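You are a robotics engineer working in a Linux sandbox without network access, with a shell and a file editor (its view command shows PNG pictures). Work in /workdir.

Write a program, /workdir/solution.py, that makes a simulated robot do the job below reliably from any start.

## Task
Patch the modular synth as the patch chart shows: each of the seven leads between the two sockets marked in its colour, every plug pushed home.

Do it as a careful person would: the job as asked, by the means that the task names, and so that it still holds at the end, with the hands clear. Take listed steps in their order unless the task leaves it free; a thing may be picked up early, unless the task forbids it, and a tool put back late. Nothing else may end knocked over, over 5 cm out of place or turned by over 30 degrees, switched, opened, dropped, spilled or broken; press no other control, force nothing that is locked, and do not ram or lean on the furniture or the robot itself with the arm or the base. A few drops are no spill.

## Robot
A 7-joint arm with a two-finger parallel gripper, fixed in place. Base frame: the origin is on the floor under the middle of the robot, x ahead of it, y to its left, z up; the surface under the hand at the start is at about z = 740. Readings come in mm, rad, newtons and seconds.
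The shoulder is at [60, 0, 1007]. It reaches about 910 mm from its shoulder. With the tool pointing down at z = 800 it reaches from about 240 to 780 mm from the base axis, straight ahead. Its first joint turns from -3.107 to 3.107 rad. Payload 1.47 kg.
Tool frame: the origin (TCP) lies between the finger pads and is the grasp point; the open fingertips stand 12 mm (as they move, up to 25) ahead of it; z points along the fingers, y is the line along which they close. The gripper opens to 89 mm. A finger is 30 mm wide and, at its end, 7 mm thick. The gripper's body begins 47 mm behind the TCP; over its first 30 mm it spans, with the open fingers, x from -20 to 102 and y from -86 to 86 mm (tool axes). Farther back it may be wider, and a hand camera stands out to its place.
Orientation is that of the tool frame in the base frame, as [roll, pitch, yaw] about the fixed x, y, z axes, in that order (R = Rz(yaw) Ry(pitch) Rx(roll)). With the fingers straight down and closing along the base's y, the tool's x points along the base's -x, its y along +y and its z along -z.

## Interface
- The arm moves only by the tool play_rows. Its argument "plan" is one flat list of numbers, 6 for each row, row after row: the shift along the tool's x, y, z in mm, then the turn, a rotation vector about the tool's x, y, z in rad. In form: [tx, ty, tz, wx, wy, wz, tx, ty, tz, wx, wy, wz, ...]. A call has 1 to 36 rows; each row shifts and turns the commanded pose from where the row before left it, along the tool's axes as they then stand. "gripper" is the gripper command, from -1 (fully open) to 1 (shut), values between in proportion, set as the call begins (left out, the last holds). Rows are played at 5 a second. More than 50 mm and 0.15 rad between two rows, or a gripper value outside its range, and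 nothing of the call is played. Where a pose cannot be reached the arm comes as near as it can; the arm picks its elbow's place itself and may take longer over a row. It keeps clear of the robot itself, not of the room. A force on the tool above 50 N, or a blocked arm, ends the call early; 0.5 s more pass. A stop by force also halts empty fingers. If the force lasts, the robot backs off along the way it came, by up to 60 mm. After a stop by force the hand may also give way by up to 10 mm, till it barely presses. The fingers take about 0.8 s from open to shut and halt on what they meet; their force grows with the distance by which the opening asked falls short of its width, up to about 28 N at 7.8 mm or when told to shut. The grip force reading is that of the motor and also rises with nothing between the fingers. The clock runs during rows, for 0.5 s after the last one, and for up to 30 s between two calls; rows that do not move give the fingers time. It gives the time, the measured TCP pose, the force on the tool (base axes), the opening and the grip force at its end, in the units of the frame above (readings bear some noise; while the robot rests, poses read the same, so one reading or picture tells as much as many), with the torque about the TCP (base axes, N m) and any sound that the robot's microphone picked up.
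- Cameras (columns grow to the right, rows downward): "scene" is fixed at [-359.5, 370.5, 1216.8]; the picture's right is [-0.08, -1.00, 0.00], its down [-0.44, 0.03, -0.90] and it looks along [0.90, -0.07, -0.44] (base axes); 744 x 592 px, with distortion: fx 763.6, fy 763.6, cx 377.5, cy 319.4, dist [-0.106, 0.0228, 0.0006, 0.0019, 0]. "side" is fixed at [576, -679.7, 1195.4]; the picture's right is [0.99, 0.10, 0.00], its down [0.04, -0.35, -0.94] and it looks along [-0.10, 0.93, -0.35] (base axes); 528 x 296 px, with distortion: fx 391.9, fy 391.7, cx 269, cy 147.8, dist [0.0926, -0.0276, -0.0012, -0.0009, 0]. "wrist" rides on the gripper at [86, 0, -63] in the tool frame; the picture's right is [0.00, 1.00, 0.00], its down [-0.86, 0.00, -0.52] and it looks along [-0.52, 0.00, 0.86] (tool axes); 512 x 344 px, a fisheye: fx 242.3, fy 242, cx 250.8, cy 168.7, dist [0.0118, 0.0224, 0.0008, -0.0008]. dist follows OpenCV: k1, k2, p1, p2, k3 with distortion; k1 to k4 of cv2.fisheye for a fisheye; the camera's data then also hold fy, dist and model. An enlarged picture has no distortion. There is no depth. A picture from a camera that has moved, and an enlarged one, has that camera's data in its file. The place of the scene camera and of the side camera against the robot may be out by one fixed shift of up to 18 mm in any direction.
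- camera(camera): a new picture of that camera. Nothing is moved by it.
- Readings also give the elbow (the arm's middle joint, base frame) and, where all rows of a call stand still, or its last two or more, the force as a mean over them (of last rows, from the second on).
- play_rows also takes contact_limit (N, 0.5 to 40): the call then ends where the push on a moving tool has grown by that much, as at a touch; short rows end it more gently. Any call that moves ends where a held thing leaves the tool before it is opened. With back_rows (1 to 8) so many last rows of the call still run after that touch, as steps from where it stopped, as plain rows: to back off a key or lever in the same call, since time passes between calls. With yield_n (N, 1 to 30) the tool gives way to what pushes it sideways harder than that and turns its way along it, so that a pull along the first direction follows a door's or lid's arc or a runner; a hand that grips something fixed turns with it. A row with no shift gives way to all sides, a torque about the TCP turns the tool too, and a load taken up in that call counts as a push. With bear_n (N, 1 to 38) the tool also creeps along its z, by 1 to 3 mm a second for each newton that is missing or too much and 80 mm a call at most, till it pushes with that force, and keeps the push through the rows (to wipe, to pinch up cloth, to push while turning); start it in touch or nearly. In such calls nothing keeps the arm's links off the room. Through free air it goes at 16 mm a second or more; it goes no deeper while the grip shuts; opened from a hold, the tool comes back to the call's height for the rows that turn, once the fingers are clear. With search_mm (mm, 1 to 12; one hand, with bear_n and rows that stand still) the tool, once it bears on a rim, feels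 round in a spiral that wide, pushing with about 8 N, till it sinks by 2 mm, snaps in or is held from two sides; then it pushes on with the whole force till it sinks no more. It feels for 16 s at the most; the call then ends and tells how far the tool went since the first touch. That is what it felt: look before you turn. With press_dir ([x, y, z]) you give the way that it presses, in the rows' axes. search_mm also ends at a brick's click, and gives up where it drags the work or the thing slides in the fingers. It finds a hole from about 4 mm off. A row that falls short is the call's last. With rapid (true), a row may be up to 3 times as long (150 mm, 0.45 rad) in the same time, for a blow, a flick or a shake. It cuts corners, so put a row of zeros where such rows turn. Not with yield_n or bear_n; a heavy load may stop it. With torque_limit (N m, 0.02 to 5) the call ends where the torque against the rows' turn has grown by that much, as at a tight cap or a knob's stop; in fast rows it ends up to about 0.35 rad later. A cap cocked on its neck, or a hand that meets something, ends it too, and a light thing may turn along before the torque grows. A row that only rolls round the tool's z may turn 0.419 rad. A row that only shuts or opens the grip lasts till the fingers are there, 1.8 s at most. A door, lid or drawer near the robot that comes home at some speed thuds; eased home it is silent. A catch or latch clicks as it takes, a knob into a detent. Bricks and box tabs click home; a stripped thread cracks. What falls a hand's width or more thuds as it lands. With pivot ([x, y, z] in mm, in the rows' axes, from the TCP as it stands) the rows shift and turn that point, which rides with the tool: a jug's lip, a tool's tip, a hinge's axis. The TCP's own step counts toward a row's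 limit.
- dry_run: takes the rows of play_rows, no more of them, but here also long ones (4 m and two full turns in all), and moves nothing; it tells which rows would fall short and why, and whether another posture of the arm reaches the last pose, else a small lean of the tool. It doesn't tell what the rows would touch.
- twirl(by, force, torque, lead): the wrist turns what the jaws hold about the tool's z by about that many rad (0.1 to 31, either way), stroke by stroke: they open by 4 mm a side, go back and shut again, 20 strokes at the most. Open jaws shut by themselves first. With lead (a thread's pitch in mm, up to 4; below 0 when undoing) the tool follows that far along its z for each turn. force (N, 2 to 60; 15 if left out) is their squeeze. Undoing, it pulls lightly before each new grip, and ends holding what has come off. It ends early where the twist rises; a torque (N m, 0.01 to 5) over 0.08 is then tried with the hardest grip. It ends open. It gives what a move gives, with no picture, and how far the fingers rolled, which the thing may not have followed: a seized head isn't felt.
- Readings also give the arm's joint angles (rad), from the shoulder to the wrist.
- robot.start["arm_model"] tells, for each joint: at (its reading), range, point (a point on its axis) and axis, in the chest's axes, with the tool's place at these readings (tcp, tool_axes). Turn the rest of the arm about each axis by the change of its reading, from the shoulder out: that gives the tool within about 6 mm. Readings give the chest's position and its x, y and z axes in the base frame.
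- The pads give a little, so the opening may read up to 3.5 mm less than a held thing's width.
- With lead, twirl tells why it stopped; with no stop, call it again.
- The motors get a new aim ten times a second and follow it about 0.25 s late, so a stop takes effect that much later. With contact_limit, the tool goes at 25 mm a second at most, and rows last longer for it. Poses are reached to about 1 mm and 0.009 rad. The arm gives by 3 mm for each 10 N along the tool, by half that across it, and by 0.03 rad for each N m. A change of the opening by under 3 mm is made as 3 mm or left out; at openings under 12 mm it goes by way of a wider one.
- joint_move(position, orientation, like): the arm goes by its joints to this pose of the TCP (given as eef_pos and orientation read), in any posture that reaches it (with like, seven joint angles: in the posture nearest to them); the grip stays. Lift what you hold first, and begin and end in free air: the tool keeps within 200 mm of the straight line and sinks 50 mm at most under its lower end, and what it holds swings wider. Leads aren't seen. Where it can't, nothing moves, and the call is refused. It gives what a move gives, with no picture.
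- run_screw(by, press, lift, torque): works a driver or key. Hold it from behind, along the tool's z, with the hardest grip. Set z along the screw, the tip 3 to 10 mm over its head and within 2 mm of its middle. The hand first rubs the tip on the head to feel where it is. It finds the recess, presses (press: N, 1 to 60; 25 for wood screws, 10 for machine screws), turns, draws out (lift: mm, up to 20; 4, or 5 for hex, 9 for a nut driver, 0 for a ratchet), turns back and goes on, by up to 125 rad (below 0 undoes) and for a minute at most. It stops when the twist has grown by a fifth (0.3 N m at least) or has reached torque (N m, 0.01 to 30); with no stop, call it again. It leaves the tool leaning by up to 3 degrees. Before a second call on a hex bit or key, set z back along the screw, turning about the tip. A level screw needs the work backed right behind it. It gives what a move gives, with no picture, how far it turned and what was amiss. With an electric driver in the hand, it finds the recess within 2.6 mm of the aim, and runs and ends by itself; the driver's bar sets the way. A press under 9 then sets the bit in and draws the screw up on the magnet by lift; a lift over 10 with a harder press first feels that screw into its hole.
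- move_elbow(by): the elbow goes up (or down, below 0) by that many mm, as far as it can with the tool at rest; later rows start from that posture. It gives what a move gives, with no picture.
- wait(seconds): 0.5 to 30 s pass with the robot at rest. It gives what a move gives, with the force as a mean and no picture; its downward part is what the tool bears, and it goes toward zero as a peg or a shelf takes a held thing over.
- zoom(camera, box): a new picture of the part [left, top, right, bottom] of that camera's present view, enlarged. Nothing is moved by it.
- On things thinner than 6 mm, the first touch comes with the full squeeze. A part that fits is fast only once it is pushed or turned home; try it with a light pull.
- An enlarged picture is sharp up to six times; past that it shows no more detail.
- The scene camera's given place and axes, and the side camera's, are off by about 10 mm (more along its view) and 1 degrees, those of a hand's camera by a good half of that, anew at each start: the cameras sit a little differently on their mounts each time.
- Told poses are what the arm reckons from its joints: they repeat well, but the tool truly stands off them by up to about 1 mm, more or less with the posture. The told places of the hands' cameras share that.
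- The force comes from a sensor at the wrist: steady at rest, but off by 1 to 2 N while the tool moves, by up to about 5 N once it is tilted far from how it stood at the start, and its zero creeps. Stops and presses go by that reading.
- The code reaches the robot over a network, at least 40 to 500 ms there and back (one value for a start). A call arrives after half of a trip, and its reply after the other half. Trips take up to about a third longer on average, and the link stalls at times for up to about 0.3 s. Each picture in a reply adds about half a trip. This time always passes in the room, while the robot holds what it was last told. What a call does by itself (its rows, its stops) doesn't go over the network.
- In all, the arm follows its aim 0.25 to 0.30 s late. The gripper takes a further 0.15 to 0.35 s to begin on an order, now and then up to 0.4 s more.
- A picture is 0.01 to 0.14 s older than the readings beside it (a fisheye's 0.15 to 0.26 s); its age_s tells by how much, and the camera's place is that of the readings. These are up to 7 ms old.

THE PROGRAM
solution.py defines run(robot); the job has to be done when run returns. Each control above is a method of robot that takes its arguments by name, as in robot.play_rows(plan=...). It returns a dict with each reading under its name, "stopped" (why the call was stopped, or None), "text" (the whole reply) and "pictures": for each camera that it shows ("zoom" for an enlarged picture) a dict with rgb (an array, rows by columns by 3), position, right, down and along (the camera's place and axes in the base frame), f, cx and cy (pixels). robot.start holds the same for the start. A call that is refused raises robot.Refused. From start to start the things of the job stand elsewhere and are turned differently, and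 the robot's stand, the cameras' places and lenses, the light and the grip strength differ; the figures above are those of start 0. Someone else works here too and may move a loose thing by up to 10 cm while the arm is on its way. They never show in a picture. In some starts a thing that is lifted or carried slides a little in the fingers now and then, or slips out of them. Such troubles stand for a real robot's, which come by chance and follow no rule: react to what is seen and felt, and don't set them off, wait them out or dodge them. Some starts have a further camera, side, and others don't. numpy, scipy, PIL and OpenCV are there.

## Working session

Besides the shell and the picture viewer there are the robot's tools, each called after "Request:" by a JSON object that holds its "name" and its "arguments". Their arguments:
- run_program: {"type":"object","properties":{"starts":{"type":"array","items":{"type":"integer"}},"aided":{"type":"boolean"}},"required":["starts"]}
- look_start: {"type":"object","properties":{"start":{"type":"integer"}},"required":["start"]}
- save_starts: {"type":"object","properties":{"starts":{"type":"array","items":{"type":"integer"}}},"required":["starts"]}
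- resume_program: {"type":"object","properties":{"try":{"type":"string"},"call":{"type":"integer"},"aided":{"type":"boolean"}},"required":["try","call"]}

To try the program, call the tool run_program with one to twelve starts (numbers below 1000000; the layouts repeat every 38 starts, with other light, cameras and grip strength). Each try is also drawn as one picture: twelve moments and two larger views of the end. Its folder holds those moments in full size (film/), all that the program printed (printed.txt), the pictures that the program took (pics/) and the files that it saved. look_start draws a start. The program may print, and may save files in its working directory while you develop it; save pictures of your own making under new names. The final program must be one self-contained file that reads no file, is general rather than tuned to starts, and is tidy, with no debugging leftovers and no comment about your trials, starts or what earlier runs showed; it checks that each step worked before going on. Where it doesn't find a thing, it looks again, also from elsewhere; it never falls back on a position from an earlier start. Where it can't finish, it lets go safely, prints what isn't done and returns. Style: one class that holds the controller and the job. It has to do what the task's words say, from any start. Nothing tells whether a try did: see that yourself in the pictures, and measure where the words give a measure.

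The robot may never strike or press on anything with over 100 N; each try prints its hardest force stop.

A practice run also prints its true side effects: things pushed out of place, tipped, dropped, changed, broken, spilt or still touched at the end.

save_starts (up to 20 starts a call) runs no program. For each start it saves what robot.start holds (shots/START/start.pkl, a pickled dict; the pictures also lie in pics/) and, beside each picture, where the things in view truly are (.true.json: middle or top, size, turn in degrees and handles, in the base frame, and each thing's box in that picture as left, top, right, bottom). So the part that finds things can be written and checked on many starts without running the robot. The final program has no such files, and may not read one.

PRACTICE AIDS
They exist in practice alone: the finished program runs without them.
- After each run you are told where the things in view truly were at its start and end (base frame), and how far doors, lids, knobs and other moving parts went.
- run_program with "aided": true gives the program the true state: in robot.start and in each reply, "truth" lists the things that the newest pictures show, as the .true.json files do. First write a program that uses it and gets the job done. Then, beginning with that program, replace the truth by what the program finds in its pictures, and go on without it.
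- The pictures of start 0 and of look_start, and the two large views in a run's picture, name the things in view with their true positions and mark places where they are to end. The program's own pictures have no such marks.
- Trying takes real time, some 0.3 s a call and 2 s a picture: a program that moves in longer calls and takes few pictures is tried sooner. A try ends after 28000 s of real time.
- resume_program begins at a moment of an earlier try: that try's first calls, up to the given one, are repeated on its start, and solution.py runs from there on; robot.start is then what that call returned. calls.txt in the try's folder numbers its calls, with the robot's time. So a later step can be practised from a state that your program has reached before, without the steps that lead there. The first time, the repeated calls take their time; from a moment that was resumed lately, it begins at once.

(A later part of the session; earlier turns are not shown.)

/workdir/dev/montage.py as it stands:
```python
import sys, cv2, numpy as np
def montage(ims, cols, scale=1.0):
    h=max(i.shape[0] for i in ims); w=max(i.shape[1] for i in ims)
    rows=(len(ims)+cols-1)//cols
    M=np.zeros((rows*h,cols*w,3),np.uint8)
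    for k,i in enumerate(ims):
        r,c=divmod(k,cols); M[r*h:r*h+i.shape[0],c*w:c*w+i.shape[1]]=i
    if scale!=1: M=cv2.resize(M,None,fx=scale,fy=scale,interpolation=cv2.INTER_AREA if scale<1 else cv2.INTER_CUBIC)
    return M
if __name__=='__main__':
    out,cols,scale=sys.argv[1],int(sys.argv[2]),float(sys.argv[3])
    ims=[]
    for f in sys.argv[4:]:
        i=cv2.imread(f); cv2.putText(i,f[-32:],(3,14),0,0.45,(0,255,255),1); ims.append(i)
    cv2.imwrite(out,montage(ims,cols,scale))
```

Request:
{"name": "run_program", "arguments": {"starts": [35,31]}}

```text
start 35: the program ran to its end; ended at 1906 s after 1009 calls; force stops 0; side effects: none; picture: runs/050_start35/film.png
truly, at the start (base frame, mm): red patch lead middle [474.0, 339.0, 744.0]; red patch plug middle [435.0, 251.0, 745.0], turned 169.0 degrees; red patch plug middle [473.0, 238.0, 745.0], turned 180.0 degrees; yellow patch lead middle [264.0, -295.0, 742.0]; yellow patch plug middle [234.0, -200.0, 745.0], turned -173.0 degrees; yellow patch plug middle [278.0, -196.0, 745.0], turned -172.0 degrees; purple patch lead middle [499.0, -412.0, 742.0]; purple patch plug middle [466.0, -318.0, 745.0], turned -171.0 degrees; purple patch plug middle [510.0, -313.0, 745.0], turned -170.0 degrees; blue patch lead middle [301.0, 214.0, 742.0]; blue patch plug middle [319.0, 117.0, 745.0], turned -155.0 degrees; blue patch plug middle [360.0, 134.0, 745.0], turned -153.0 degrees; green patch lead middle [514.0, 363.0, 743.0]; green patch plug middle [545.0, 258.0, 745.0], turned 34.0 degrees; green patch plug middle [627.0, 352.0, 745.0], turned 75.0 degrees; orange patch lead middle [419.0, -406.0, 742.0]
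truly, at the end (base frame, mm): red patch lead middle [492.0, 57.0, 878.0]; red patch plug middle [456.0, 55.0, 803.0], turned 171.0 degrees; red patch plug middle [454.0, 90.0, 803.0], turned 121.0 degrees; yellow patch lead middle [481.0, 38.0, 872.0]; yellow patch plug middle [458.0, -15.0, 803.0], turned -29.0 degrees; yellow patch plug middle [415.0, 88.0, 803.0], turned -17.0 degrees; purple patch lead middle [488.0, 34.0, 877.0]; purple patch plug middle [460.0, -50.0, 803.0], turned -67.0 degrees; purple patch plug middle [453.0, 124.0, 803.0], turned -20.0 degrees; blue patch lead middle [431.0, -11.0, 827.0]; blue patch plug middle [417.0, 53.0, 803.0], turned 93.0 degrees; blue patch plug middle [421.0, -52.0, 803.0], turned -123.0 degrees; green patch lead middle [473.0, -38.0, 870.0]; green patch plug middle [419.0, -17.0, 803.0], turned 143.0 degrees; green patch plug middle [462.0, -120.0, 803.0], turned -158.0 degrees; orange patch lead middle [428.0, -78.0, 891.0]
red [1, 1] 287; purple [1, 1] 507; yellow [1, 1] 754; green [1, 1] 996; blue lead: the arm fell short of its pose
blue [1, 1] 1342; orange [1, 1] 1610; white [1, 1] 1845; no pose to look from
All seven leads are patched.

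start 31: the program ran to its end; ended at 1226 s after 915 calls; force stops 0; side effects: none; picture: runs/050_start31/film.png
truly, at the start (base frame, mm): red patch lead middle [268.0, 586.0, 742.0]; red patch plug middle [319.0, 501.0, 745.0], turned -133.0 degrees; red patch plug middle [351.0, 531.0, 745.0], turned -134.0 degrees; yellow patch lead middle [558.0, 151.0, 743.0]; yellow patch plug middle [459.0, 166.0, 745.0], turned -101.0 degrees; yellow patch plug middle [475.0, 207.0, 745.0], turned 60.0 degrees; purple patch lead middle [744.0, 118.0, 742.0]; purple patch plug middle [675.0, 191.0, 745.0], turned -148.0 degrees; purple patch plug middle [713.0, 213.0, 745.0], turned -147.0 degrees; blue patch lead middle [217.0, 427.0, 742.0]; blue patch plug middle [280.0, 351.0, 745.0], turned -125.0 degrees; blue patch plug middle [307.0, 386.0, 745.0], turned -125.0 degrees; green patch lead middle [360.0, 728.0, 742.0]; green patch plug middle [382.0, 631.0, 745.0], turned -151.0 degrees; green patch plug middle [422.0, 650.0, 745.0], turned -151.0 degrees; orange patch lead middle [709.0, 48.0, 742.0]
truly, at the end (base frame, mm): red patch lead middle [429.0, 445.0, 885.0]; red patch plug middle [402.0, 422.0, 803.0], turned -131.0 degrees; red patch plug middle [427.0, 397.0, 803.0], turned -110.0 degrees; yellow patch lead middle [457.0, 359.0, 844.0]; yellow patch plug middle [375.0, 393.0, 803.0], turned 79.0 degrees; yellow patch plug middle [478.0, 349.0, 803.0], turned 58.0 degrees; purple patch lead middle [456.0, 400.0, 885.0]; purple patch plug middle [503.0, 325.0, 803.0], turned 49.0 degrees; purple patch plug middle [377.0, 446.0, 803.0], turned 14.0 degrees; blue patch lead middle [464.0, 367.0, 877.0]; blue patch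 plug middle [400.0, 369.0, 803.0], turned -143.0 degrees; blue patch plug middle [476.0, 297.0, 803.0], turned -86.0 degrees; green patch lead middle [526.0, 325.0, 883.0]; green patch plug middle [451.0, 321.0, 803.0], turned -160.0 degrees; green patch plug middle [554.0, 276.0, 803.0], turned -91.0 degrees; orange patch lead middle [539.0, 302.0, 872.0]
red [1, 1] 186; purple [1, 1] 358; yellow [1, 1] 555; green [1, 1] 705; blue lead: the fingers met something beside the blue plug
blue [1, 1] 891; orange [1, 1] 1048; white [1, 1] 1208; All seven leads are patched.
```

```bash
cd /workdir; for r in 050_start35 050_start31; do echo "== $r"; grep -e "^< cord_across" -e "^> turn_plug" -e "^< swing" -e "^! " -e "^< standing_proud" -e "^CK" runs/$r/log.txt | cut -c1-150; grep "^< standing_height" runs/$r/log.txt | awk '{printf "%s ",$3} END{print ""}'; grep -c REFUSED runs/$r/log.txt; grep REFUSED runs/$r/log.txt | sed -e 's/.*REFUSED //; s/\[.*//; s/[0-9]\+/N/g' | sort | uniq -c; done; awk '/^> inspect/{f=1} f' runs/050_start35/log.txt | cut -c1-260 | head -40; ls runs/050_start35/*.jpg runs/050_start31/*.jpg
```

```text
== 050_start35
CK 34 prepared
CK 143 red
CK 255 purple
CK 375 yellow
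CK 490 green
! bring Failed: the arm fell short of its pose
! plug_in Failed: the arm fell short of its pose
CK 659 blue
CK 795 orange
CK 912 white
! standing_proud Failed: no pose to look from
! inspect Failed: no pose to look from

80
     80 it found no way there; nothing moved 
== 050_start31
CK 34 prepared
CK 136 red
CK 256 purple
CK 399 yellow
CK 512 green
! grasp Failed: the fingers met something beside the blue plug
! take Failed: the fingers met something beside the blue plug
! plug_in Failed: the fingers met something beside the blue plug
CK 651 blue
CK 767 orange
CK 884 white
< standing_proud set()
-0.10 -0.61 -0.55 -0.96 nan -0.17 -0.69 -0.97 -1.12 nan nan -1.29 nan -0.59 
6
      6 it found no way there; nothing moved 
> inspect
> check_synth []
   [913 t=1852.5] joint_move 0  p=[386.8, -29.4, 1009.1] F=[-0.4, 0.0, 0.2] w=25.9 q=[-1.7, -0.8, 1.0, 2.2, -2.3, -1.3, 2.1]   
   [914 t=1853.7] play_rows 1  p=[386.8, -29.7, 1009.2] F=[-0.3, 0.0, 0.1] w=25.9 q=[-1.7, -0.8, 1.0, 2.2, -2.3, -1.3, 2.1]   
   [915] zoom {'camera': 'wrist', 'box': [98, 7, 408, 223]}
< check_synth V
> standing_proud
   [916] joint_move REFUSED it found no way there; nothing moved [-1.4 -1.   0.5  2.6 -2.3 -1.3 -0.2]
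   [916 t=1865.7] joint_move 0  p=[350.1, -22.5, 1009.1] F=[-0.1, -0.5, 0.3] w=25.9 q=[-1.5, -0.9, 0.8, 2.4, -2.3, -1.3, 0.9]   
   [917] joint_move REFUSED it found no way there; nothing moved [-1.4 -1.   0.5  2.6 -2.3 -1.3 -0.2]
   [917 t=1868.0] joint_move 0  p=[331.2, -18.1, 1009.5] F=[-0.2, -0.3, 0.6] w=25.9 q=[-1.4, -0.9, 0.6, 2.5, -2.3, -1.2, 0.4]   
   [918] joint_move REFUSED it found no way there; nothing moved [-1.4 -1.   0.5  2.6 -2.3 -1.3 -0.2]
   [918 t=1870.1] joint_move 0  p=[322.2, -16.2, 1009.6] F=[-0.3, -0.4, 0.4] w=25.9 q=[-1.4, -1.0, 0.6, 2.6, -2.3, -1.2, 0.1]   
   [919] joint_move REFUSED it found no way there; nothing moved [-1.4 -1.   0.5  2.6 -2.3 -1.3 -0.2]
   [919] joint_move REFUSED it found no way there; nothing moved [-1.4 -1.   0.5  2.6 -2.3 -1.3 -0.1]
   [919] joint_move REFUSED it found no way there; nothing moved [-1.4 -1.   0.5  2.6 -2.3 -1.3 -0.2]
   [919] joint_move REFUSED it found no way there; nothing moved [-1.4 -1.   0.5  2.6 -2.3 -1.3 -0.1]
   [919 t=1873.6] joint_move 0  p=[320.1, -16.1, 1009.7] F=[-0.1, 0.1, 0.2] w=25.9 q=[-1.4, -1.0, 0.5, 2.6, -2.3, -1.2, 0.0]   
   [920] joint_move REFUSED it found no way there; nothing moved [-1.4 -1.   0.5  2.6 -2.3 -1.3 -0.1]
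   [920 t=1875.5] joint_move 0  p=[318.9, -15.1, 1009.5] F=[-0.5, -0.1, 0.3] w=25.9 q=[-1.4, -1.0, 0.5, 2.6, -2.3, -1.2, -0.0]   
   [921] joint_move REFUSED it found no way there; nothing moved [-1.4 -1.   0.5  2.6 -2.3 -1.3 -0.1]
   [921] joint_move REFUSED it found no way there; nothing moved [-1.4 -1.   0.5  2.6 -2.3 -1.3 -0.2]
   [921] joint_move REFUSED it found no way there; nothing moved [-1.4 -1.   0.5  2.6 -2.3 -1.2 -0.1]
   [921] joint_move REFUSED it found no way there; nothing moved [-1.4 -1.   0.5  2.6 -2.3 -1.2 -0.1]
   [921] joint_move REFUSED it found no way there; nothing moved [-1.4 -1.   0.5  2.6 -2.3 -1.2 -0. ]
   [921] joint_move REFUSED it found no way there; nothing moved [-1.4 -1.   0.5  2.6 -2.3 -1.2 -0. ]
   [921] joint_move REFUSED it found no way there; nothing moved [-1.4 -1.   0.5  2.6 -2.3 -1.3 -0.2]
   [921 t=1881.2] joint_move 0  p=[469.4, -21.5, 1009.4] F=[0.1, -0.1, 0.3] w=25.9 q=[-1.4, -0.8, 0.8, 2.5, -1.9, -0.8, -0.1]   
   [922] joint_move REFUSED it found no way there; nothing moved [-1.4 -1.   0.5  2.6 -2.3 -1.3 -0.2]
   [922 t=1883.3] joint_move 0  p=[398.6, -18.1, 1010.3] F=[-0.4, -0.2, 0.6] w=25.9 q=[-1.4, -0.9, 0.7, 2.6, -2.0, -1.0, -0.2]   
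   [923] joint_move REFUSED it found no way there; nothing moved [-1.4 -1.   0.5  2.6 -2.3 -1.3 -0.2]
   [923 t=1885.2] joint_move 0  p=[356.5, -16.4, 1010.3] F=[-0.2, -0.3, 0.4] w=25.9 q=[-1.3, -1.0, 0.6, 2.6, -2.2, -1.1, -0.2]   
   [924] joint_move REFUSED it found no way there; nothing moved [-1.4 -1.   0.5  2.6 -2.3 -1.3 -0.2]
   [924] joint_move REFUSED it found no way there; nothing moved [-1.4 -1.   0.6  2.6 -2.2 -1.2 -0.2]
   [924] joint_move REFUSED it found no way there; nothing moved [-1.4 -1.   0.5  2.6 -2.3 -1.3 -0.8]
   [924] joint_move REFUSED it found no way there; nothing moved [-1.4 -1.   0.5  2.6 -2.2 -1.2 -0.5]
   [924] joint_move REFUSED it found no way there; nothing moved [-1.4 -1.   0.6  2.6 -2.2 -1.2 -0.3]
   [924 t=1889.5] joint_move 0  p=[350.4, -16.1, 1009.8] F=[-0.2, -0.1, 0.3] w=25.9 q=[-1.4, -1.0, 0.6, 2.6, -2.2, -1.2, -0.3]   
   [925] joint_move REFUSED it found no way there; nothing moved [-1.4 -1.   0.6  2.6 -2.2 -1.2 -0.3]
   [925] joint_move REFUSED it found no way there; nothing moved [-1.3 -1.   0.6  2.6 -2.2 -1.1 -0.3]
runs/050_start31/d_0281_draw_out.jpg
runs/050_start31/d_0537_let_go.jpg
runs/050_start31/n_0533_f_grasp.jpg
runs/050_start31/n_0534_w_grasp.jpg
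runs/050_start35/d_0602_let_go.jpg
runs/050_start35/n_0591_f_bring.jpg
runs/050_start35/n_0592_w_bring.jpg
```

```bash
cd /workdir && python3 dev/montage.py /tmp/m113.png 5 0.7 $(ls runs/050_start31/pics/*zoom.png | sort -V | tail -16 | head -15); grep REFUSED runs/050_start35/log.txt | sed -e 's/joint_move REFUSED it found no way there; nothing moved//' | awk '{k=$1; if(!(k in s)){s[k]=1; print}}' | head -50; awk '/^> standing_proud/{f=1} f' runs/050_start31/log.txt | grep -e "fit_plug" -e joint_move | cut -c1-150
```

```text
   [64]  [ 1.  -0.3 -0.   3.   1.6 -0.6  0.4]
   [67]  [ 1.3  0.6 -0.1  3.   1.4 -1.3  0.4]
   [118]  [ 1.1 -0.1  0.   3.   1.5 -0.8  0.3]
   [288]  [ 1.3  0.6  0.   2.7  1.8 -1.3  0.1]
   [289]  [ 0.4 -0.5 -0.1  2.7  0.3  1.   0.7]
   [291]  [ 0.9 -0.7  0.   3.   2.  -0.3  0.4]
   [292]  [ 0.9 -0.7  0.   3.   2.  -0.3  0.4]
   [293]  [ 0.9 -0.7  0.   3.   2.  -0.3  0.4]
   [295]  [ 1.4  0.6  0.   2.9  1.6 -1.3  0.3]
   [296]  [ 1.4  0.6  0.   2.9  1.6 -1.3  0.3]
   [350]  [ 0.8 -0.3 -0.   3.   1.6 -0.6  0.4]
   [353]  [ 1.1  0.6 -0.1  3.   1.4 -1.3  0.4]
   [411]  [ 1.1  0.6  0.   2.8  1.7 -1.3  0.3]
   [412]  [ 0.6 -0.7 -0.   3.   2.2 -0.3  0.5]
   [413]  [ 0.6 -0.7 -0.   3.   2.2 -0.3  0.5]
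   [414]  [ 0.6 -0.7 -0.   3.   2.2 -0.3  0.5]
   [415]  [ 1.1  0.6 -0.   2.6  1.9 -1.3  0.1]
   [416]  [ 0.6 -0.6  0.   3.   2.  -0.3  0.5]
   [417]  [ 0.6 -0.6  0.   3.   2.  -0.3  0.5]
   [418]  [ 0.6 -0.6  0.   3.   2.  -0.3  0.5]
   [578]  [ 1.3  0.6  0.   3.   1.5 -1.3  0.4]
   [579]  [ 1.3  0.6  0.   3.   1.5 -1.3  0.4]
   [581]  [ 1.3  0.6  0.   3.   1.5 -1.3  0.4]
   [582]  [ 1.3  0.6  0.   3.   1.5 -1.3  0.4]
   [585]  [ 1.3  0.6  0.   3.   1.5 -1.3  0.4]
   [586]  [ 1.3  0.6  0.   3.   1.5 -1.3  0.4]
   [587]  [ 1.3  0.6  0.   3.   1.5 -1.3  0.4]
   [916]  [-1.4 -1.   0.5  2.6 -2.3 -1.3 -0.2]
   [917]  [-1.4 -1.   0.5  2.6 -2.3 -1.3 -0.2]
   [918]  [-1.4 -1.   0.5  2.6 -2.3 -1.3 -0.2]
   [919]  [-1.4 -1.   0.5  2.6 -2.3 -1.3 -0.2]
   [920]  [-1.4 -1.   0.5  2.6 -2.3 -1.3 -0.1]
   [921]  [-1.4 -1.   0.5  2.6 -2.3 -1.3 -0.1]
   [922]  [-1.4 -1.   0.5  2.6 -2.3 -1.3 -0.2]
   [923]  [-1.4 -1.   0.5  2.6 -2.3 -1.3 -0.2]
   [924]  [-1.4 -1.   0.5  2.6 -2.3 -1.3 -0.2]
   [925]  [-1.4 -1.   0.6  2.6 -2.2 -1.2 -0.3]
   [926]  [-1.4 -1.   0.5  2.6 -2.3 -1.3 -0.8]
   [927]  [-1.4 -1.   0.5  2.6 -2.2 -1.3 -0.7]
   [928]  [-1.4 -1.   0.5  2.6 -2.3 -1.3 -0.8]
   [929]  [-1.4 -1.   0.5  2.6 -2.3 -1.3 -0.8]
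   [930]  [-1.4 -1.   0.6  2.6 -2.1 -1.2 -0.8]
   [890 t=1219.0] joint_move 0  p=[380.7, 244.6, 1012.7] F=[1.4, 0.0, -0.2] w=21.9 q=[0.6, -0.6, 0.1, 2.6, 0.0, 0.6, 2.0]   
< fit_plug [Plug([374.12 393.25 792.66],[-0.01 -0.   -1.  ]),0.84]
< fit_plug [Plug([476.94 349.33 792.15],[ 0.  0. -1.]),0.71]
< fit_plug [Plug([399.37 369.19 792.21],[ 0. -0. -1.]),0.82]
< fit_plug [Plug([475.43 297.02 791.8 ],[-0. -0. -1.]),0.87]
< fit_plug [Plug([553.13 277.04 791.81],[ 0. -0. -1.]),0.55]
< fit_plug [Plug([449.95 321.01 792.58],[-0.01 -0.   -1.  ]),0.87]
< fit_plug [Plug([526.26 248.68 792.07],[-0. -0. -1.]),0.89]
< fit_plug [Plug([500.92 272.87 791.79],[-0. -0. -1.]),0.84]
< fit_plug [Plug([551.68 224.52 791.64],[-0. -0. -1.]),0.87]
< fit_plug [Plug([577.13 200.37 791.78],[-0.  0. -1.]),0.39]
< fit_plug [Plug([375.66 445.67 794.24],[ 0.01  0.   -1.  ]),0.24]
< fit_plug [Plug([502.25 325.28 791.46],[-0.   -0.01 -1.  ]),0.74]
< fit_plug [Plug([400.91 421.58 792.65],[-0.  0. -1.]),0.50]
< fit_plug [Plug([426.29 397.51 792.17],[-0.01  0.   -1.  ]),0.74]
   [907 t=1224.8] joint_move 0  p=[443.5, 233.1, 1129.7] F=[0.9, 0.2, -0.5] w=21.9 q=[0.5, 0.1, 0.0, 1.4, -0.0, 1.8, 2.4]   
```

View /tmp/m113.png

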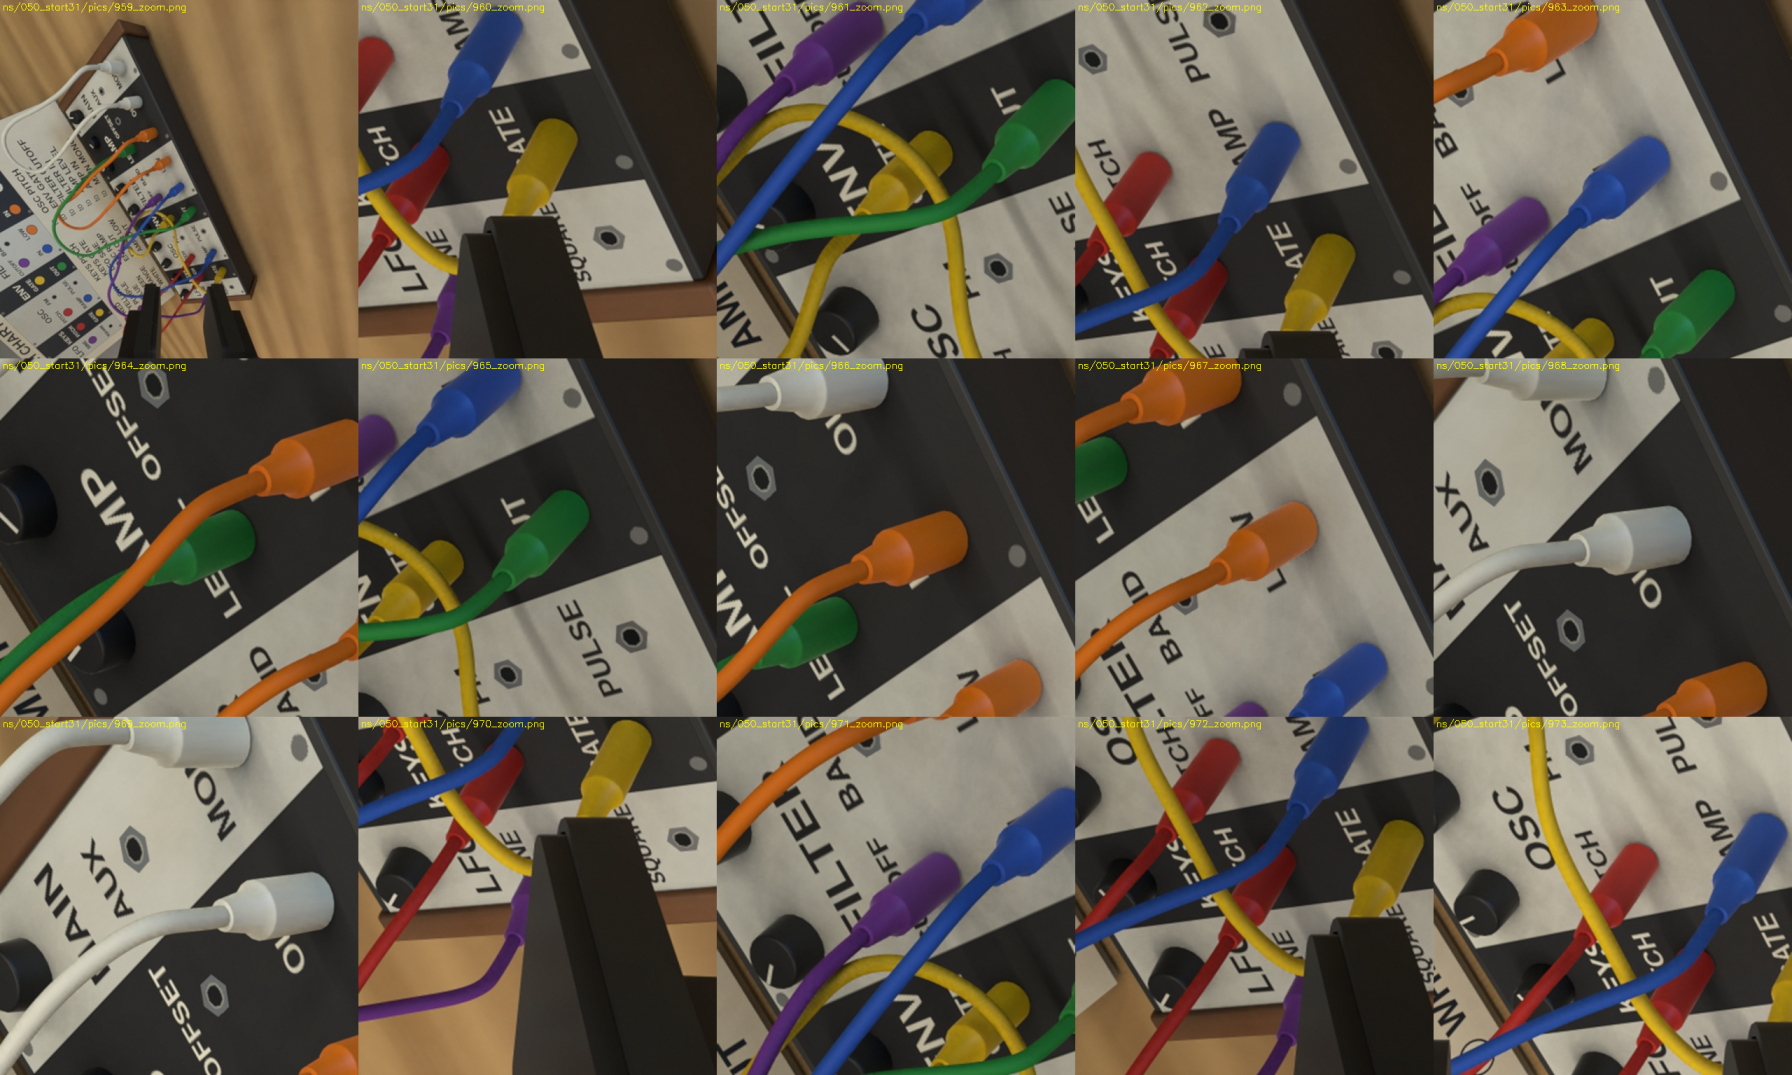

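```bash
cd /workdir && wc -l src/*.py && cat src/68_main.py && cat src/66_plug.py
```

```text
    78 src/00_head.py
   155 src/10_geom.py
   129 src/15_arm.py
   186 src/20_synth.py
    58 src/25_chart.py
   283 src/30_plugs.py
   152 src/40_room.py
   109 src/45_grips.py
   341 src/60_job.py
    91 src/62_find.py
   252 src/64_take.py
   290 src/66_plug.py
    94 src/68_main.py
  2218 total

    # ------------------------------------------------------------ the whole job

    def prepare(self):
        """Learn where the synth, the table's edge and the leads are, and what the chart asks for."""
        self.find_synth()
        patch = self.read_patch()
        self.calibrate()
        front = self.look_at(self.room.synth.out([0, -170, -PANEL_HEIGHT]), 400, 290)
        self.room.edge = find_edge(front, self.room.synth)
        self.patch = patch
        self.survey()

    def let_go(self, colour):
        """After a step has failed: put down what is held, and lift the open hand clear."""
        if self.held and self.opening > 5:
            with suppress(Failed):
                self.shift(UP * 20)
                self.lay_down(colour)
        self.held = None
        self.hints[colour].insert(0, self.tool.out(CORNER) * [1, 1, 0] + UP * TABLE)
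        self.release()

    def patch_lead(self, colour, failures):
        """Plug in what is loose of a lead, until so many steps have failed."""
        self.doubt, self.missed, self.barred, self.draws = 0.0, [], [], 0
        while failures and colour in self.undone():
            try:
                self.plug_in(colour)
                self.doubt, self.missed = 0.0, []
            except (Failed, ValueError, self.robot.Refused) as trouble:
                print(f"{colour} lead: {trouble}")
                self.doubt += 0.5
                failures -= 1
                self.let_go(colour)
                with suppress(Failed):
                    self.check_synth()

    def come_out(self):
        """The sockets that should hold a plug, but are plainly bare from two sides."""
        views, out = [], set(self.room.plugs)
        while out and len(views) < 2:
            views.append(self.check_synth(views))
            out &= plainly_bare(views[-1], self.room.synth, self.patch)
        return out

    def standing_proud(self):
        """The sockets whose plugs should be home, but stand higher than the rest from two sides."""
        synth, views, proud = self.room.synth, [], set(self.seated)
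        while proud and len(views) < 2:
            views.append(self.look_at(synth.p, 330, 220, views, slant=0.65))
            heights = {}
            for colour, sockets in self.patch.items():
                for socket in self.seated.intersection(sockets):
                    place = synth.out(socket_place(socket))
                    heights[socket] = standing_height(self.picture(place + UP * 18, 40), colour, place)
            level = np.median([height for height in heights.values() if np.isfinite(height)] or [0])
            proud = {socket for socket in proud if heights[socket] > level + 2.2}
        return proud

    def inspect(self):
        """Look the patch over, and note which plugs need seeing to again."""
        for socket in self.come_out():
            self.forget(socket)
        self.seated -= self.standing_proud()

    def undone(self):
        return [colour for colour in COLOURS if colour not in self.patch or not set(self.patch[colour]) <= self.seated]

    def park(self):
        """Take the empty hand up and away from the leads."""
        with suppress(Failed):
            self.look_at(self.room.synth.out([0, -120, 0]), 420, 250)

    def work(self):
        """Patch the leads and look them over, in rounds, until nothing is left to do."""
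        for failures in (6, 5, 3):
            try:
                if not self.patch:
                    self.prepare()
                for colour in lead_order(self.patch):
                    self.patch_lead(colour, failures)
                self.inspect()
            except (Failed, ValueError, self.robot.Refused) as trouble:
                print(trouble)
            if not self.undone():
                break
        if self.room:
            self.park()
        print("Not done: " + ", ".join(self.undone()) if self.undone() else "All seven leads are patched.")


def run(robot):
    Patcher(robot).work()

    # ------------------------------------------------------------ plugging in

    def stand_ups(self, held, place, camera, back):
        """Tracks that stand a level plug up, beginning so far before a socket's place; each with its cost."""
        level = carrying(held, place - back * heading(camera) + UP * 85, camera)
        raised, *onward = [presenting(held, place - min(back, ahead) * heading(camera) + UP * height, camera)
                           for ahead, height in ((60, 48), (0, 22), (0, 4 - DETENT))]
        (first, last), costs = self.chain.postures([level, raised])
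        traced, follows = self.chain.trace(first[None], [glide(level, raised, 24)])
        for track, works in ((self.chain.sweep(first, last, 0, 0), np.isfinite(costs[1])), (traced[0], follows[0])):
            rest, arrives = self.chain.trace(track[-1:], [onward])
            aside = np.cross(self.chain.forward(track)[0] - level.p, unit(raised.p - level.p))
            if np.isfinite(costs[0]) and works and arrives[0] and np.linalg.norm(aside, axis=1).max() < 20:
                tight = np.maximum(0, 3 - self.spare(np.vstack([track[::2], rest[0]]), NARROW).min())
                yield 0.3 * self.chain.strain(track)[0].max() + self.chain.strain(rest[0])[0].max() + tight, track

    def entry(self, held, socket, favoured):
        """The best way for a held plug into a socket, turned about so far to the side: cost, heading and track."""
        place, ahead = self.room.synth.out(socket_place(socket)), bearing_of(self.room.synth.R[:, 1])
        options = []
        for side in SIDES:
            room = self.room.clearance([presenting(held, place - UP * (DETENT - 4), ahead + side)], NARROW)[0]
            cost = (abs(side - favoured) + 3 * max(0, -side * favoured) + max(0, 6 - room) / 10
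                    + sum(2 * np.exp(-(wrapped(ahead + side - camera) / 0.35) ** 2) for camera in self.barred)
                    + self.doubt * self.random.random())
            if room > -2:
                options += [(cost + extra, ahead + side, back) for back, extra in ((120, 0), (70, 0.4), (20, 1.2))]
        best = 12, None, None
        for cost, camera, back in sorted(options):
            if cost < best[0] - 0.4:
                for strain, track in self.stand_ups(held, place, camera, back):
                    if cost + strain < best[0]:
                        best = cost + strain, camera, track
        return best

    def plan_lead(self, colour):
        """Note, for either way that a lead may bend from its first plug, that plug's best socket and the cost.

        The plug goes, if it can, where the cord then bends toward the lead's other socket.
        """
        standing, options = self.room.plugs, {1: [], -1: []}
        for first, second in permutations(self.patch[colour]):
            self.room.plugs = standing + (first,)
            then = self.entry(AS_TAKEN, second, 0.0)[0]
            self.room.plugs = standing
            for way in options:
                away = way * (second[1] - first[1]) < 0
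                options[way].append((self.entry(AS_TAKEN, first, -way * ASKEW)[0] + then + away, first))
        self.firsts = {way: min(choices) for way, choices in options.items()}

    def stand_up(self, track):
        """Go to the beginning of a track and along it; returns whether there was a way."""
        level, raised = self.chain.poses(track[[0, -1]])
        with suppress(NoWay):
            self.travel(level, tethered=True, like=track[0])
            stops = self.stops_along(track, self.opening, None, (-5, -np.inf)) or [len(track) - 1]
            return self.go_along(track, stops, raised)
        return False

    def landing(self, socket, way):
        """Where to let a lead's second plug down: before the first one's socket, aside, and not too near the robot."""
        spots = self.room.synth.out([[socket_place(socket)[0] + way * u, v, -PANEL_HEIGHT] for u, v in LANDINGS])
        spot = spots[np.minimum(np.hypot(spots[:, 0], spots[:, 1]), 270).argmax()]
        return spot + self.room.edge.R[:, 1] * max(0, 35 - self.room.edge.into(spot)[1])

    def bring(self, colour):
        """Take the held plug to above its socket; returns the socket and the hand's heading there."""
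        synth, anchor = self.room.synth, self.anchor(colour)
        way = self.litter.bend(colour, self.held.out_of(self.tool))
        if anchor is None:
            socket, favoured = self.firsts[way][1], -way * ASKEW
        else:
            (socket,), favoured = set(self.patch[colour]) - set(self.room.plugs), 0.0
        place = synth.out(socket_place(socket))
        self.lift()
        self.check_held((2.0, 1.0, 0.12))
        _, camera, track = self.entry(self.held, socket, favoured)
        if track is None:
            raise NoWay("there is no room for the hand at the socket")
        if anchor is None:
            landing = self.landing(socket, way)
            self.lay_out(landing, place, self.chain.poses(track[:1])[0].R)
            self.hints[colour] = [(3 * landing + place) / 4]
        else:
            self.shift(UP * max(0, TABLE + 130 - self.tool.p[2]) + 30 * unit(anchor - self.tool.p))
        for _ in range(3):
            self.barred.append(camera)
            if self.stand_up(track):
                self.nudge(presenting(self.held, place + UP * 22, camera), 3.0)
                self.barred = []
                return socket, camera
            _, camera, track = self.entry(self.held, socket, favoured)
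            if track is None:
                break
        raise NoWay("there is no way to the socket")

    def find_socket(self, socket):
        """Where a socket is, as seen between the fingers or else by the bare sockets around it."""
        synth, bare = self.room.synth, set(SOCKETS) - set(self.room.plugs)
        place = synth.out(socket_place(socket))
        around = [other for other in bare if abs(other[1] - socket[1]) <= 3]
        for radius, reach, sockets in ((30, 4, [socket]), (120, 7, around)):
            view = self.picture(place, radius)
            found = find_sockets(view, synth, reach, sockets, 3.5)
            if found:
                seen = view.at_height(list(found.values()), place[2])
                return place + np.median(seen - synth.out([socket_place(other) for other in found]), 0)
        raise Failed("no socket is seen")

    def depth_in(self, place):
        return place[2] - self.tool.out(self.held.tip)[2]

    def hover(self, tip, camera, tolerance):
        """Stand the held plug upright with its tip at a place close by."""
        pose = presenting(self.held, tip, camera)
        if not 0.9 < np.arccos(self.held.a[2]) < 1.5 or self.room.clearance([pose], self.opening)[0] < -3:
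            raise Failed("the plug has turned in the fingers")
        self.nudge(pose, tolerance)

    def set_in(self, colour, socket, camera):
        """Set the held plug into a socket down to the detent, pecking where the hole is likeliest."""
        self.check_held((1.5, 0.7, 0.08))
        self.hover(self.room.synth.out(socket_place(socket)) + UP * 11, camera, 2.0)
        place = self.find_socket(socket)
        self.check_held((1.0, 0.7, 0.08))
        along, across = np.meshgrid(np.arange(-5, 5.1, 0.25), np.arange(-3, 3.1, 0.25))
        holes = place + along[..., None] * heading(camera) + across[..., None] * heading(camera + np.pi / 2)
        belief = (1 + (along / 1.3) ** 2 + (across / 1.0) ** 2) ** -2
        for _ in range(10):
            best = np.unravel_index(cv2.GaussianBlur(belief, (0, 0), 2.5).argmax(), belief.shape)
            self.hover(holes[best] + UP * 2.5, camera, 0.4)
            self.feel(-UP, 8)
            for _ in range(2):
                self.feel(-UP, DETENT + 3 - self.depth_in(place), 8)
                self.check_held((0.7, 0.7, 0.05))
                if not RIM_DEPTH + 1 < self.depth_in(place) < DETENT - 2:
                    break
            if self.depth_in(place) > RIM_DEPTH + 1.7:
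                return place
            sight = unit(self.held.tip - self.eye.p)
            slide = np.clip(self.depth_in(place) - RIM_DEPTH, -4, 4) / (self.tool.R @ sight)[2]
            self.held = Plug(self.held.p + slide * sight, self.held.a)
            missed = np.linalg.norm((holes - self.tool.out(self.held.tip))[..., :2], axis=-1)
            belief *= 1 - 0.9 * np.exp(-missed ** 4)
            self.shift(UP * 5)
        raise Failed(f"the {colour} plug did not find its socket")

    def press(self, force, yielding, rocking=None):
        """Bear down on a plug, rocking it to and fro along a heading if one is given."""
        rows = np.zeros((6, 6))
        if rocking is not None:
            rows = np.outer([1, 1, -1, -1, -1, -1, 1, 1], np.r_[1.3 * heading(rocking) @ self.tool.R, 0, 0, 0])
        self.play(rows, bear_n=force, yield_n=yielding, press_dir=(-UP @ self.tool.R).tolist())

    def ease_off(self, rest):
        """Rise until the hand bears on the plug no more than it did at rest."""
        for _ in range(4):
            load = self.force[2] - rest[2]
            if load < 4:
                break
            self.shift(UP * (1 + 0.2 * load), still=2)

    def take_by_neck(self, place, camera, wide):
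        """Close the fingers just behind the barrel of a plug that stands in a socket, at about its detent."""
        for height in PIN_LENGTH - DETENT + np.array([0, 0, 4]):
            self.play([np.zeros(6)] * 3, opening=wide)
            self.nudge(pushing(place + UP * height, camera), 0.8)
            self.play([np.zeros(6)] * 2, opening=0)
            if self.opening < 9:
                break
            self.feel(-UP, 6, 8)

    def push_home(self, socket, place, camera):
        """Take a standing plug behind its barrel and push until it is down; returns whether it is."""
        self.held, self.heard = None, ""
        others = replace(self.room, plugs=set(self.room.plugs) - {socket})
        wide = next((gap for gap in (GAP + 4, GAP) if others.clearance([self.tool], gap)[0] > 3), NARROW)
        self.take_by_neck(place, camera, wide)
        rest, down = self.force, False
        yielding = 2.5 + np.linalg.norm(rest[:2])
        for force, rocking in ((14, None), (22, None), (30, None), (38, None), (38, camera)):
            if self.opening < 2.5:
                self.forget(socket)
                self.shift(UP * 25)
                raise Failed("the plug did not stay in its socket")
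            self.press(force, yielding, rocking)
            down = self.tool.out(LEDGE)[2] < place[2] + BARREL_LENGTH - 0.5 and 5 < self.opening < 8.5
            if down or "snap" in self.heard:
                self.press(max(force, 22), yielding)
                break
        self.ease_off(rest)
        self.play([np.zeros(6)] * 3, opening=wide)
        return down or "snap" in self.heard

    def is_home(self, place, camera):
        """Whether the fingers find a plug's neck at a height where its barrel would be if it stood proud."""
        self.nudge(pushing(place - 1.5 * UP, camera), 0.8)
        wide = self.opening
        self.play([np.zeros(6)] * 2, opening=0)
        neck = 5 < self.opening < 8.7
        self.play([np.zeros(6)] * 3, opening=wide)
        return neck

    def forget(self, socket):
        """Note that a socket is bare again."""
        self.room.plugs = tuple(other for other in self.room.plugs if other != socket)
        self.seated.discard(socket)

    def withdraw(self):
        """Draw the open fingers back from the synth and tip them down, so that no cord stays on the hand."""
        back = -unit(self.tool.R[:, 2] * [1, 1, 0])
        self.shift(UP * 12 + 40 * back)
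        for length, lean in ((65, 0.7), (45, 0.5)):
            with suppress(NoWay):
                return self.travel(Frame(self.tool.p + length * back + UP * 30, leaning(bearing_of(-back), lean)),
                                   tethered=True)

    def return_to(self, socket, sides=SIDES):
        """Put the open fingers around a plug that stands in a socket; returns its place and the hand's heading."""
        place = self.room.synth.out(socket_place(socket))
        cameras = bearing_of(self.room.synth.R[:, 1]) + sides
        poses = [pushing(place + UP * (PIN_LENGTH - DETENT), camera) for camera in cameras]
        costs = self.awkwardness(poses, NARROW) + np.abs(sides) + self.doubt * self.random.random(len(sides))
        for k in np.argsort(costs)[:min(4, np.isfinite(costs).sum())]:
            with suppress(NoWay):
                self.travel(poses[k].shifted(UP * 12 - 45 * heading(cameras[k])), NARROW)
                self.follow(glide(self.tool, poses[k]), contact_limit=6)
                return place, cameras[k]
        raise NoWay("there is no way to the socket")

    def swing_range(self, socket):
        """The widest run of turns to the side, in small steps, that the hand has room for around a seated plug."""
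        synth, sides = self.room.synth, np.arange(-0.7, 0.71, 0.1)
        poses = [pushing(synth.out(socket_place(socket)), bearing_of(synth.R[:, 1]) + side) for side in sides]
        runs, count = ndimage.label(self.awkwardness(poses, NARROW) < 3)
        return max((sides[runs == run + 1] for run in range(count)), key=len, default=[])[:11]

    def turn_plug(self, colour, angle):
        """Turn one of a lead's seated plugs in its socket, stroke by stroke."""
        sides, socket = max(((self.swing_range(socket), socket) for socket in set(self.patch[colour]) & self.seated),
                            key=lambda pair: len(pair[0]))
        if len(sides) < 3:
            raise NoWay(f"there is no room to turn the {colour} plug")
        place, camera = self.return_to(socket, sides)
        first, last = bearing_of(self.room.synth.R[:, 1]) + sides[[0, -1] if angle > 0 else [-1, 0]]
        for _ in range(round(angle / (last - first))):
            for goal, opening in ((first, 0), (last, NARROW)):
                if self.follow([pushing(place, each) for each in np.linspace(camera, goal, 12)], 2, yield_n=6):
                    raise Failed(f"the {colour} plug could not be turned")
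                self.play([np.zeros(6)] * 3, opening=opening)
                camera = goal
        self.withdraw()

    def cord_across(self, colour):
        """Another lead whose cord is seen, from three sides, to lie across a bare socket of this one; or None."""
        others = [other for other in self.patch
                  if other not in (colour, "white") and self.turns[other] and set(self.patch[other]) & self.seated]
        views, suspects = [], list(product(others, set(self.patch[colour]) - set(self.room.plugs)))
        while suspects and len(views) < 3:
            views.append(self.check_synth(views))
            suspects = [(other, socket) for other, socket in suspects
                        if lies_across(views, other, self.room.synth.out(socket_place(socket)))]
        return suspects[0][0] if suspects else None

    def clear_sockets(self, colour):
        """Get other cords off a lead's sockets, where they would be pinched: a cord swings as its plug is turned."""
        with suppress(NoWay):
            while other := self.cord_across(colour):
                self.turn_plug(other, self.turns[other].pop(0))

    def plug_in(self, colour):
        """Put the next plug of a lead into its socket, unless one stands there already, and push it home."""
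        standing = set(self.patch[colour]) & set(self.room.plugs) - self.seated
        if standing:
            socket = standing.pop()
            place, camera = self.return_to(socket)
        else:
            self.clear_sockets(colour)
            if self.is_free(colour):
                self.plan_lead(colour)
            self.take(colour)
            socket, camera = self.bring(colour)
            place = self.set_in(colour, socket, camera)
            self.room.plugs += (socket,)
        if any(self.push_home(socket, place, camera) or self.is_home(place, camera) for _ in range(2)):
            self.seated.add(socket)
        self.withdraw()
        if socket not in self.seated:
            raise Failed(f"the {colour} plug did not go home")
```

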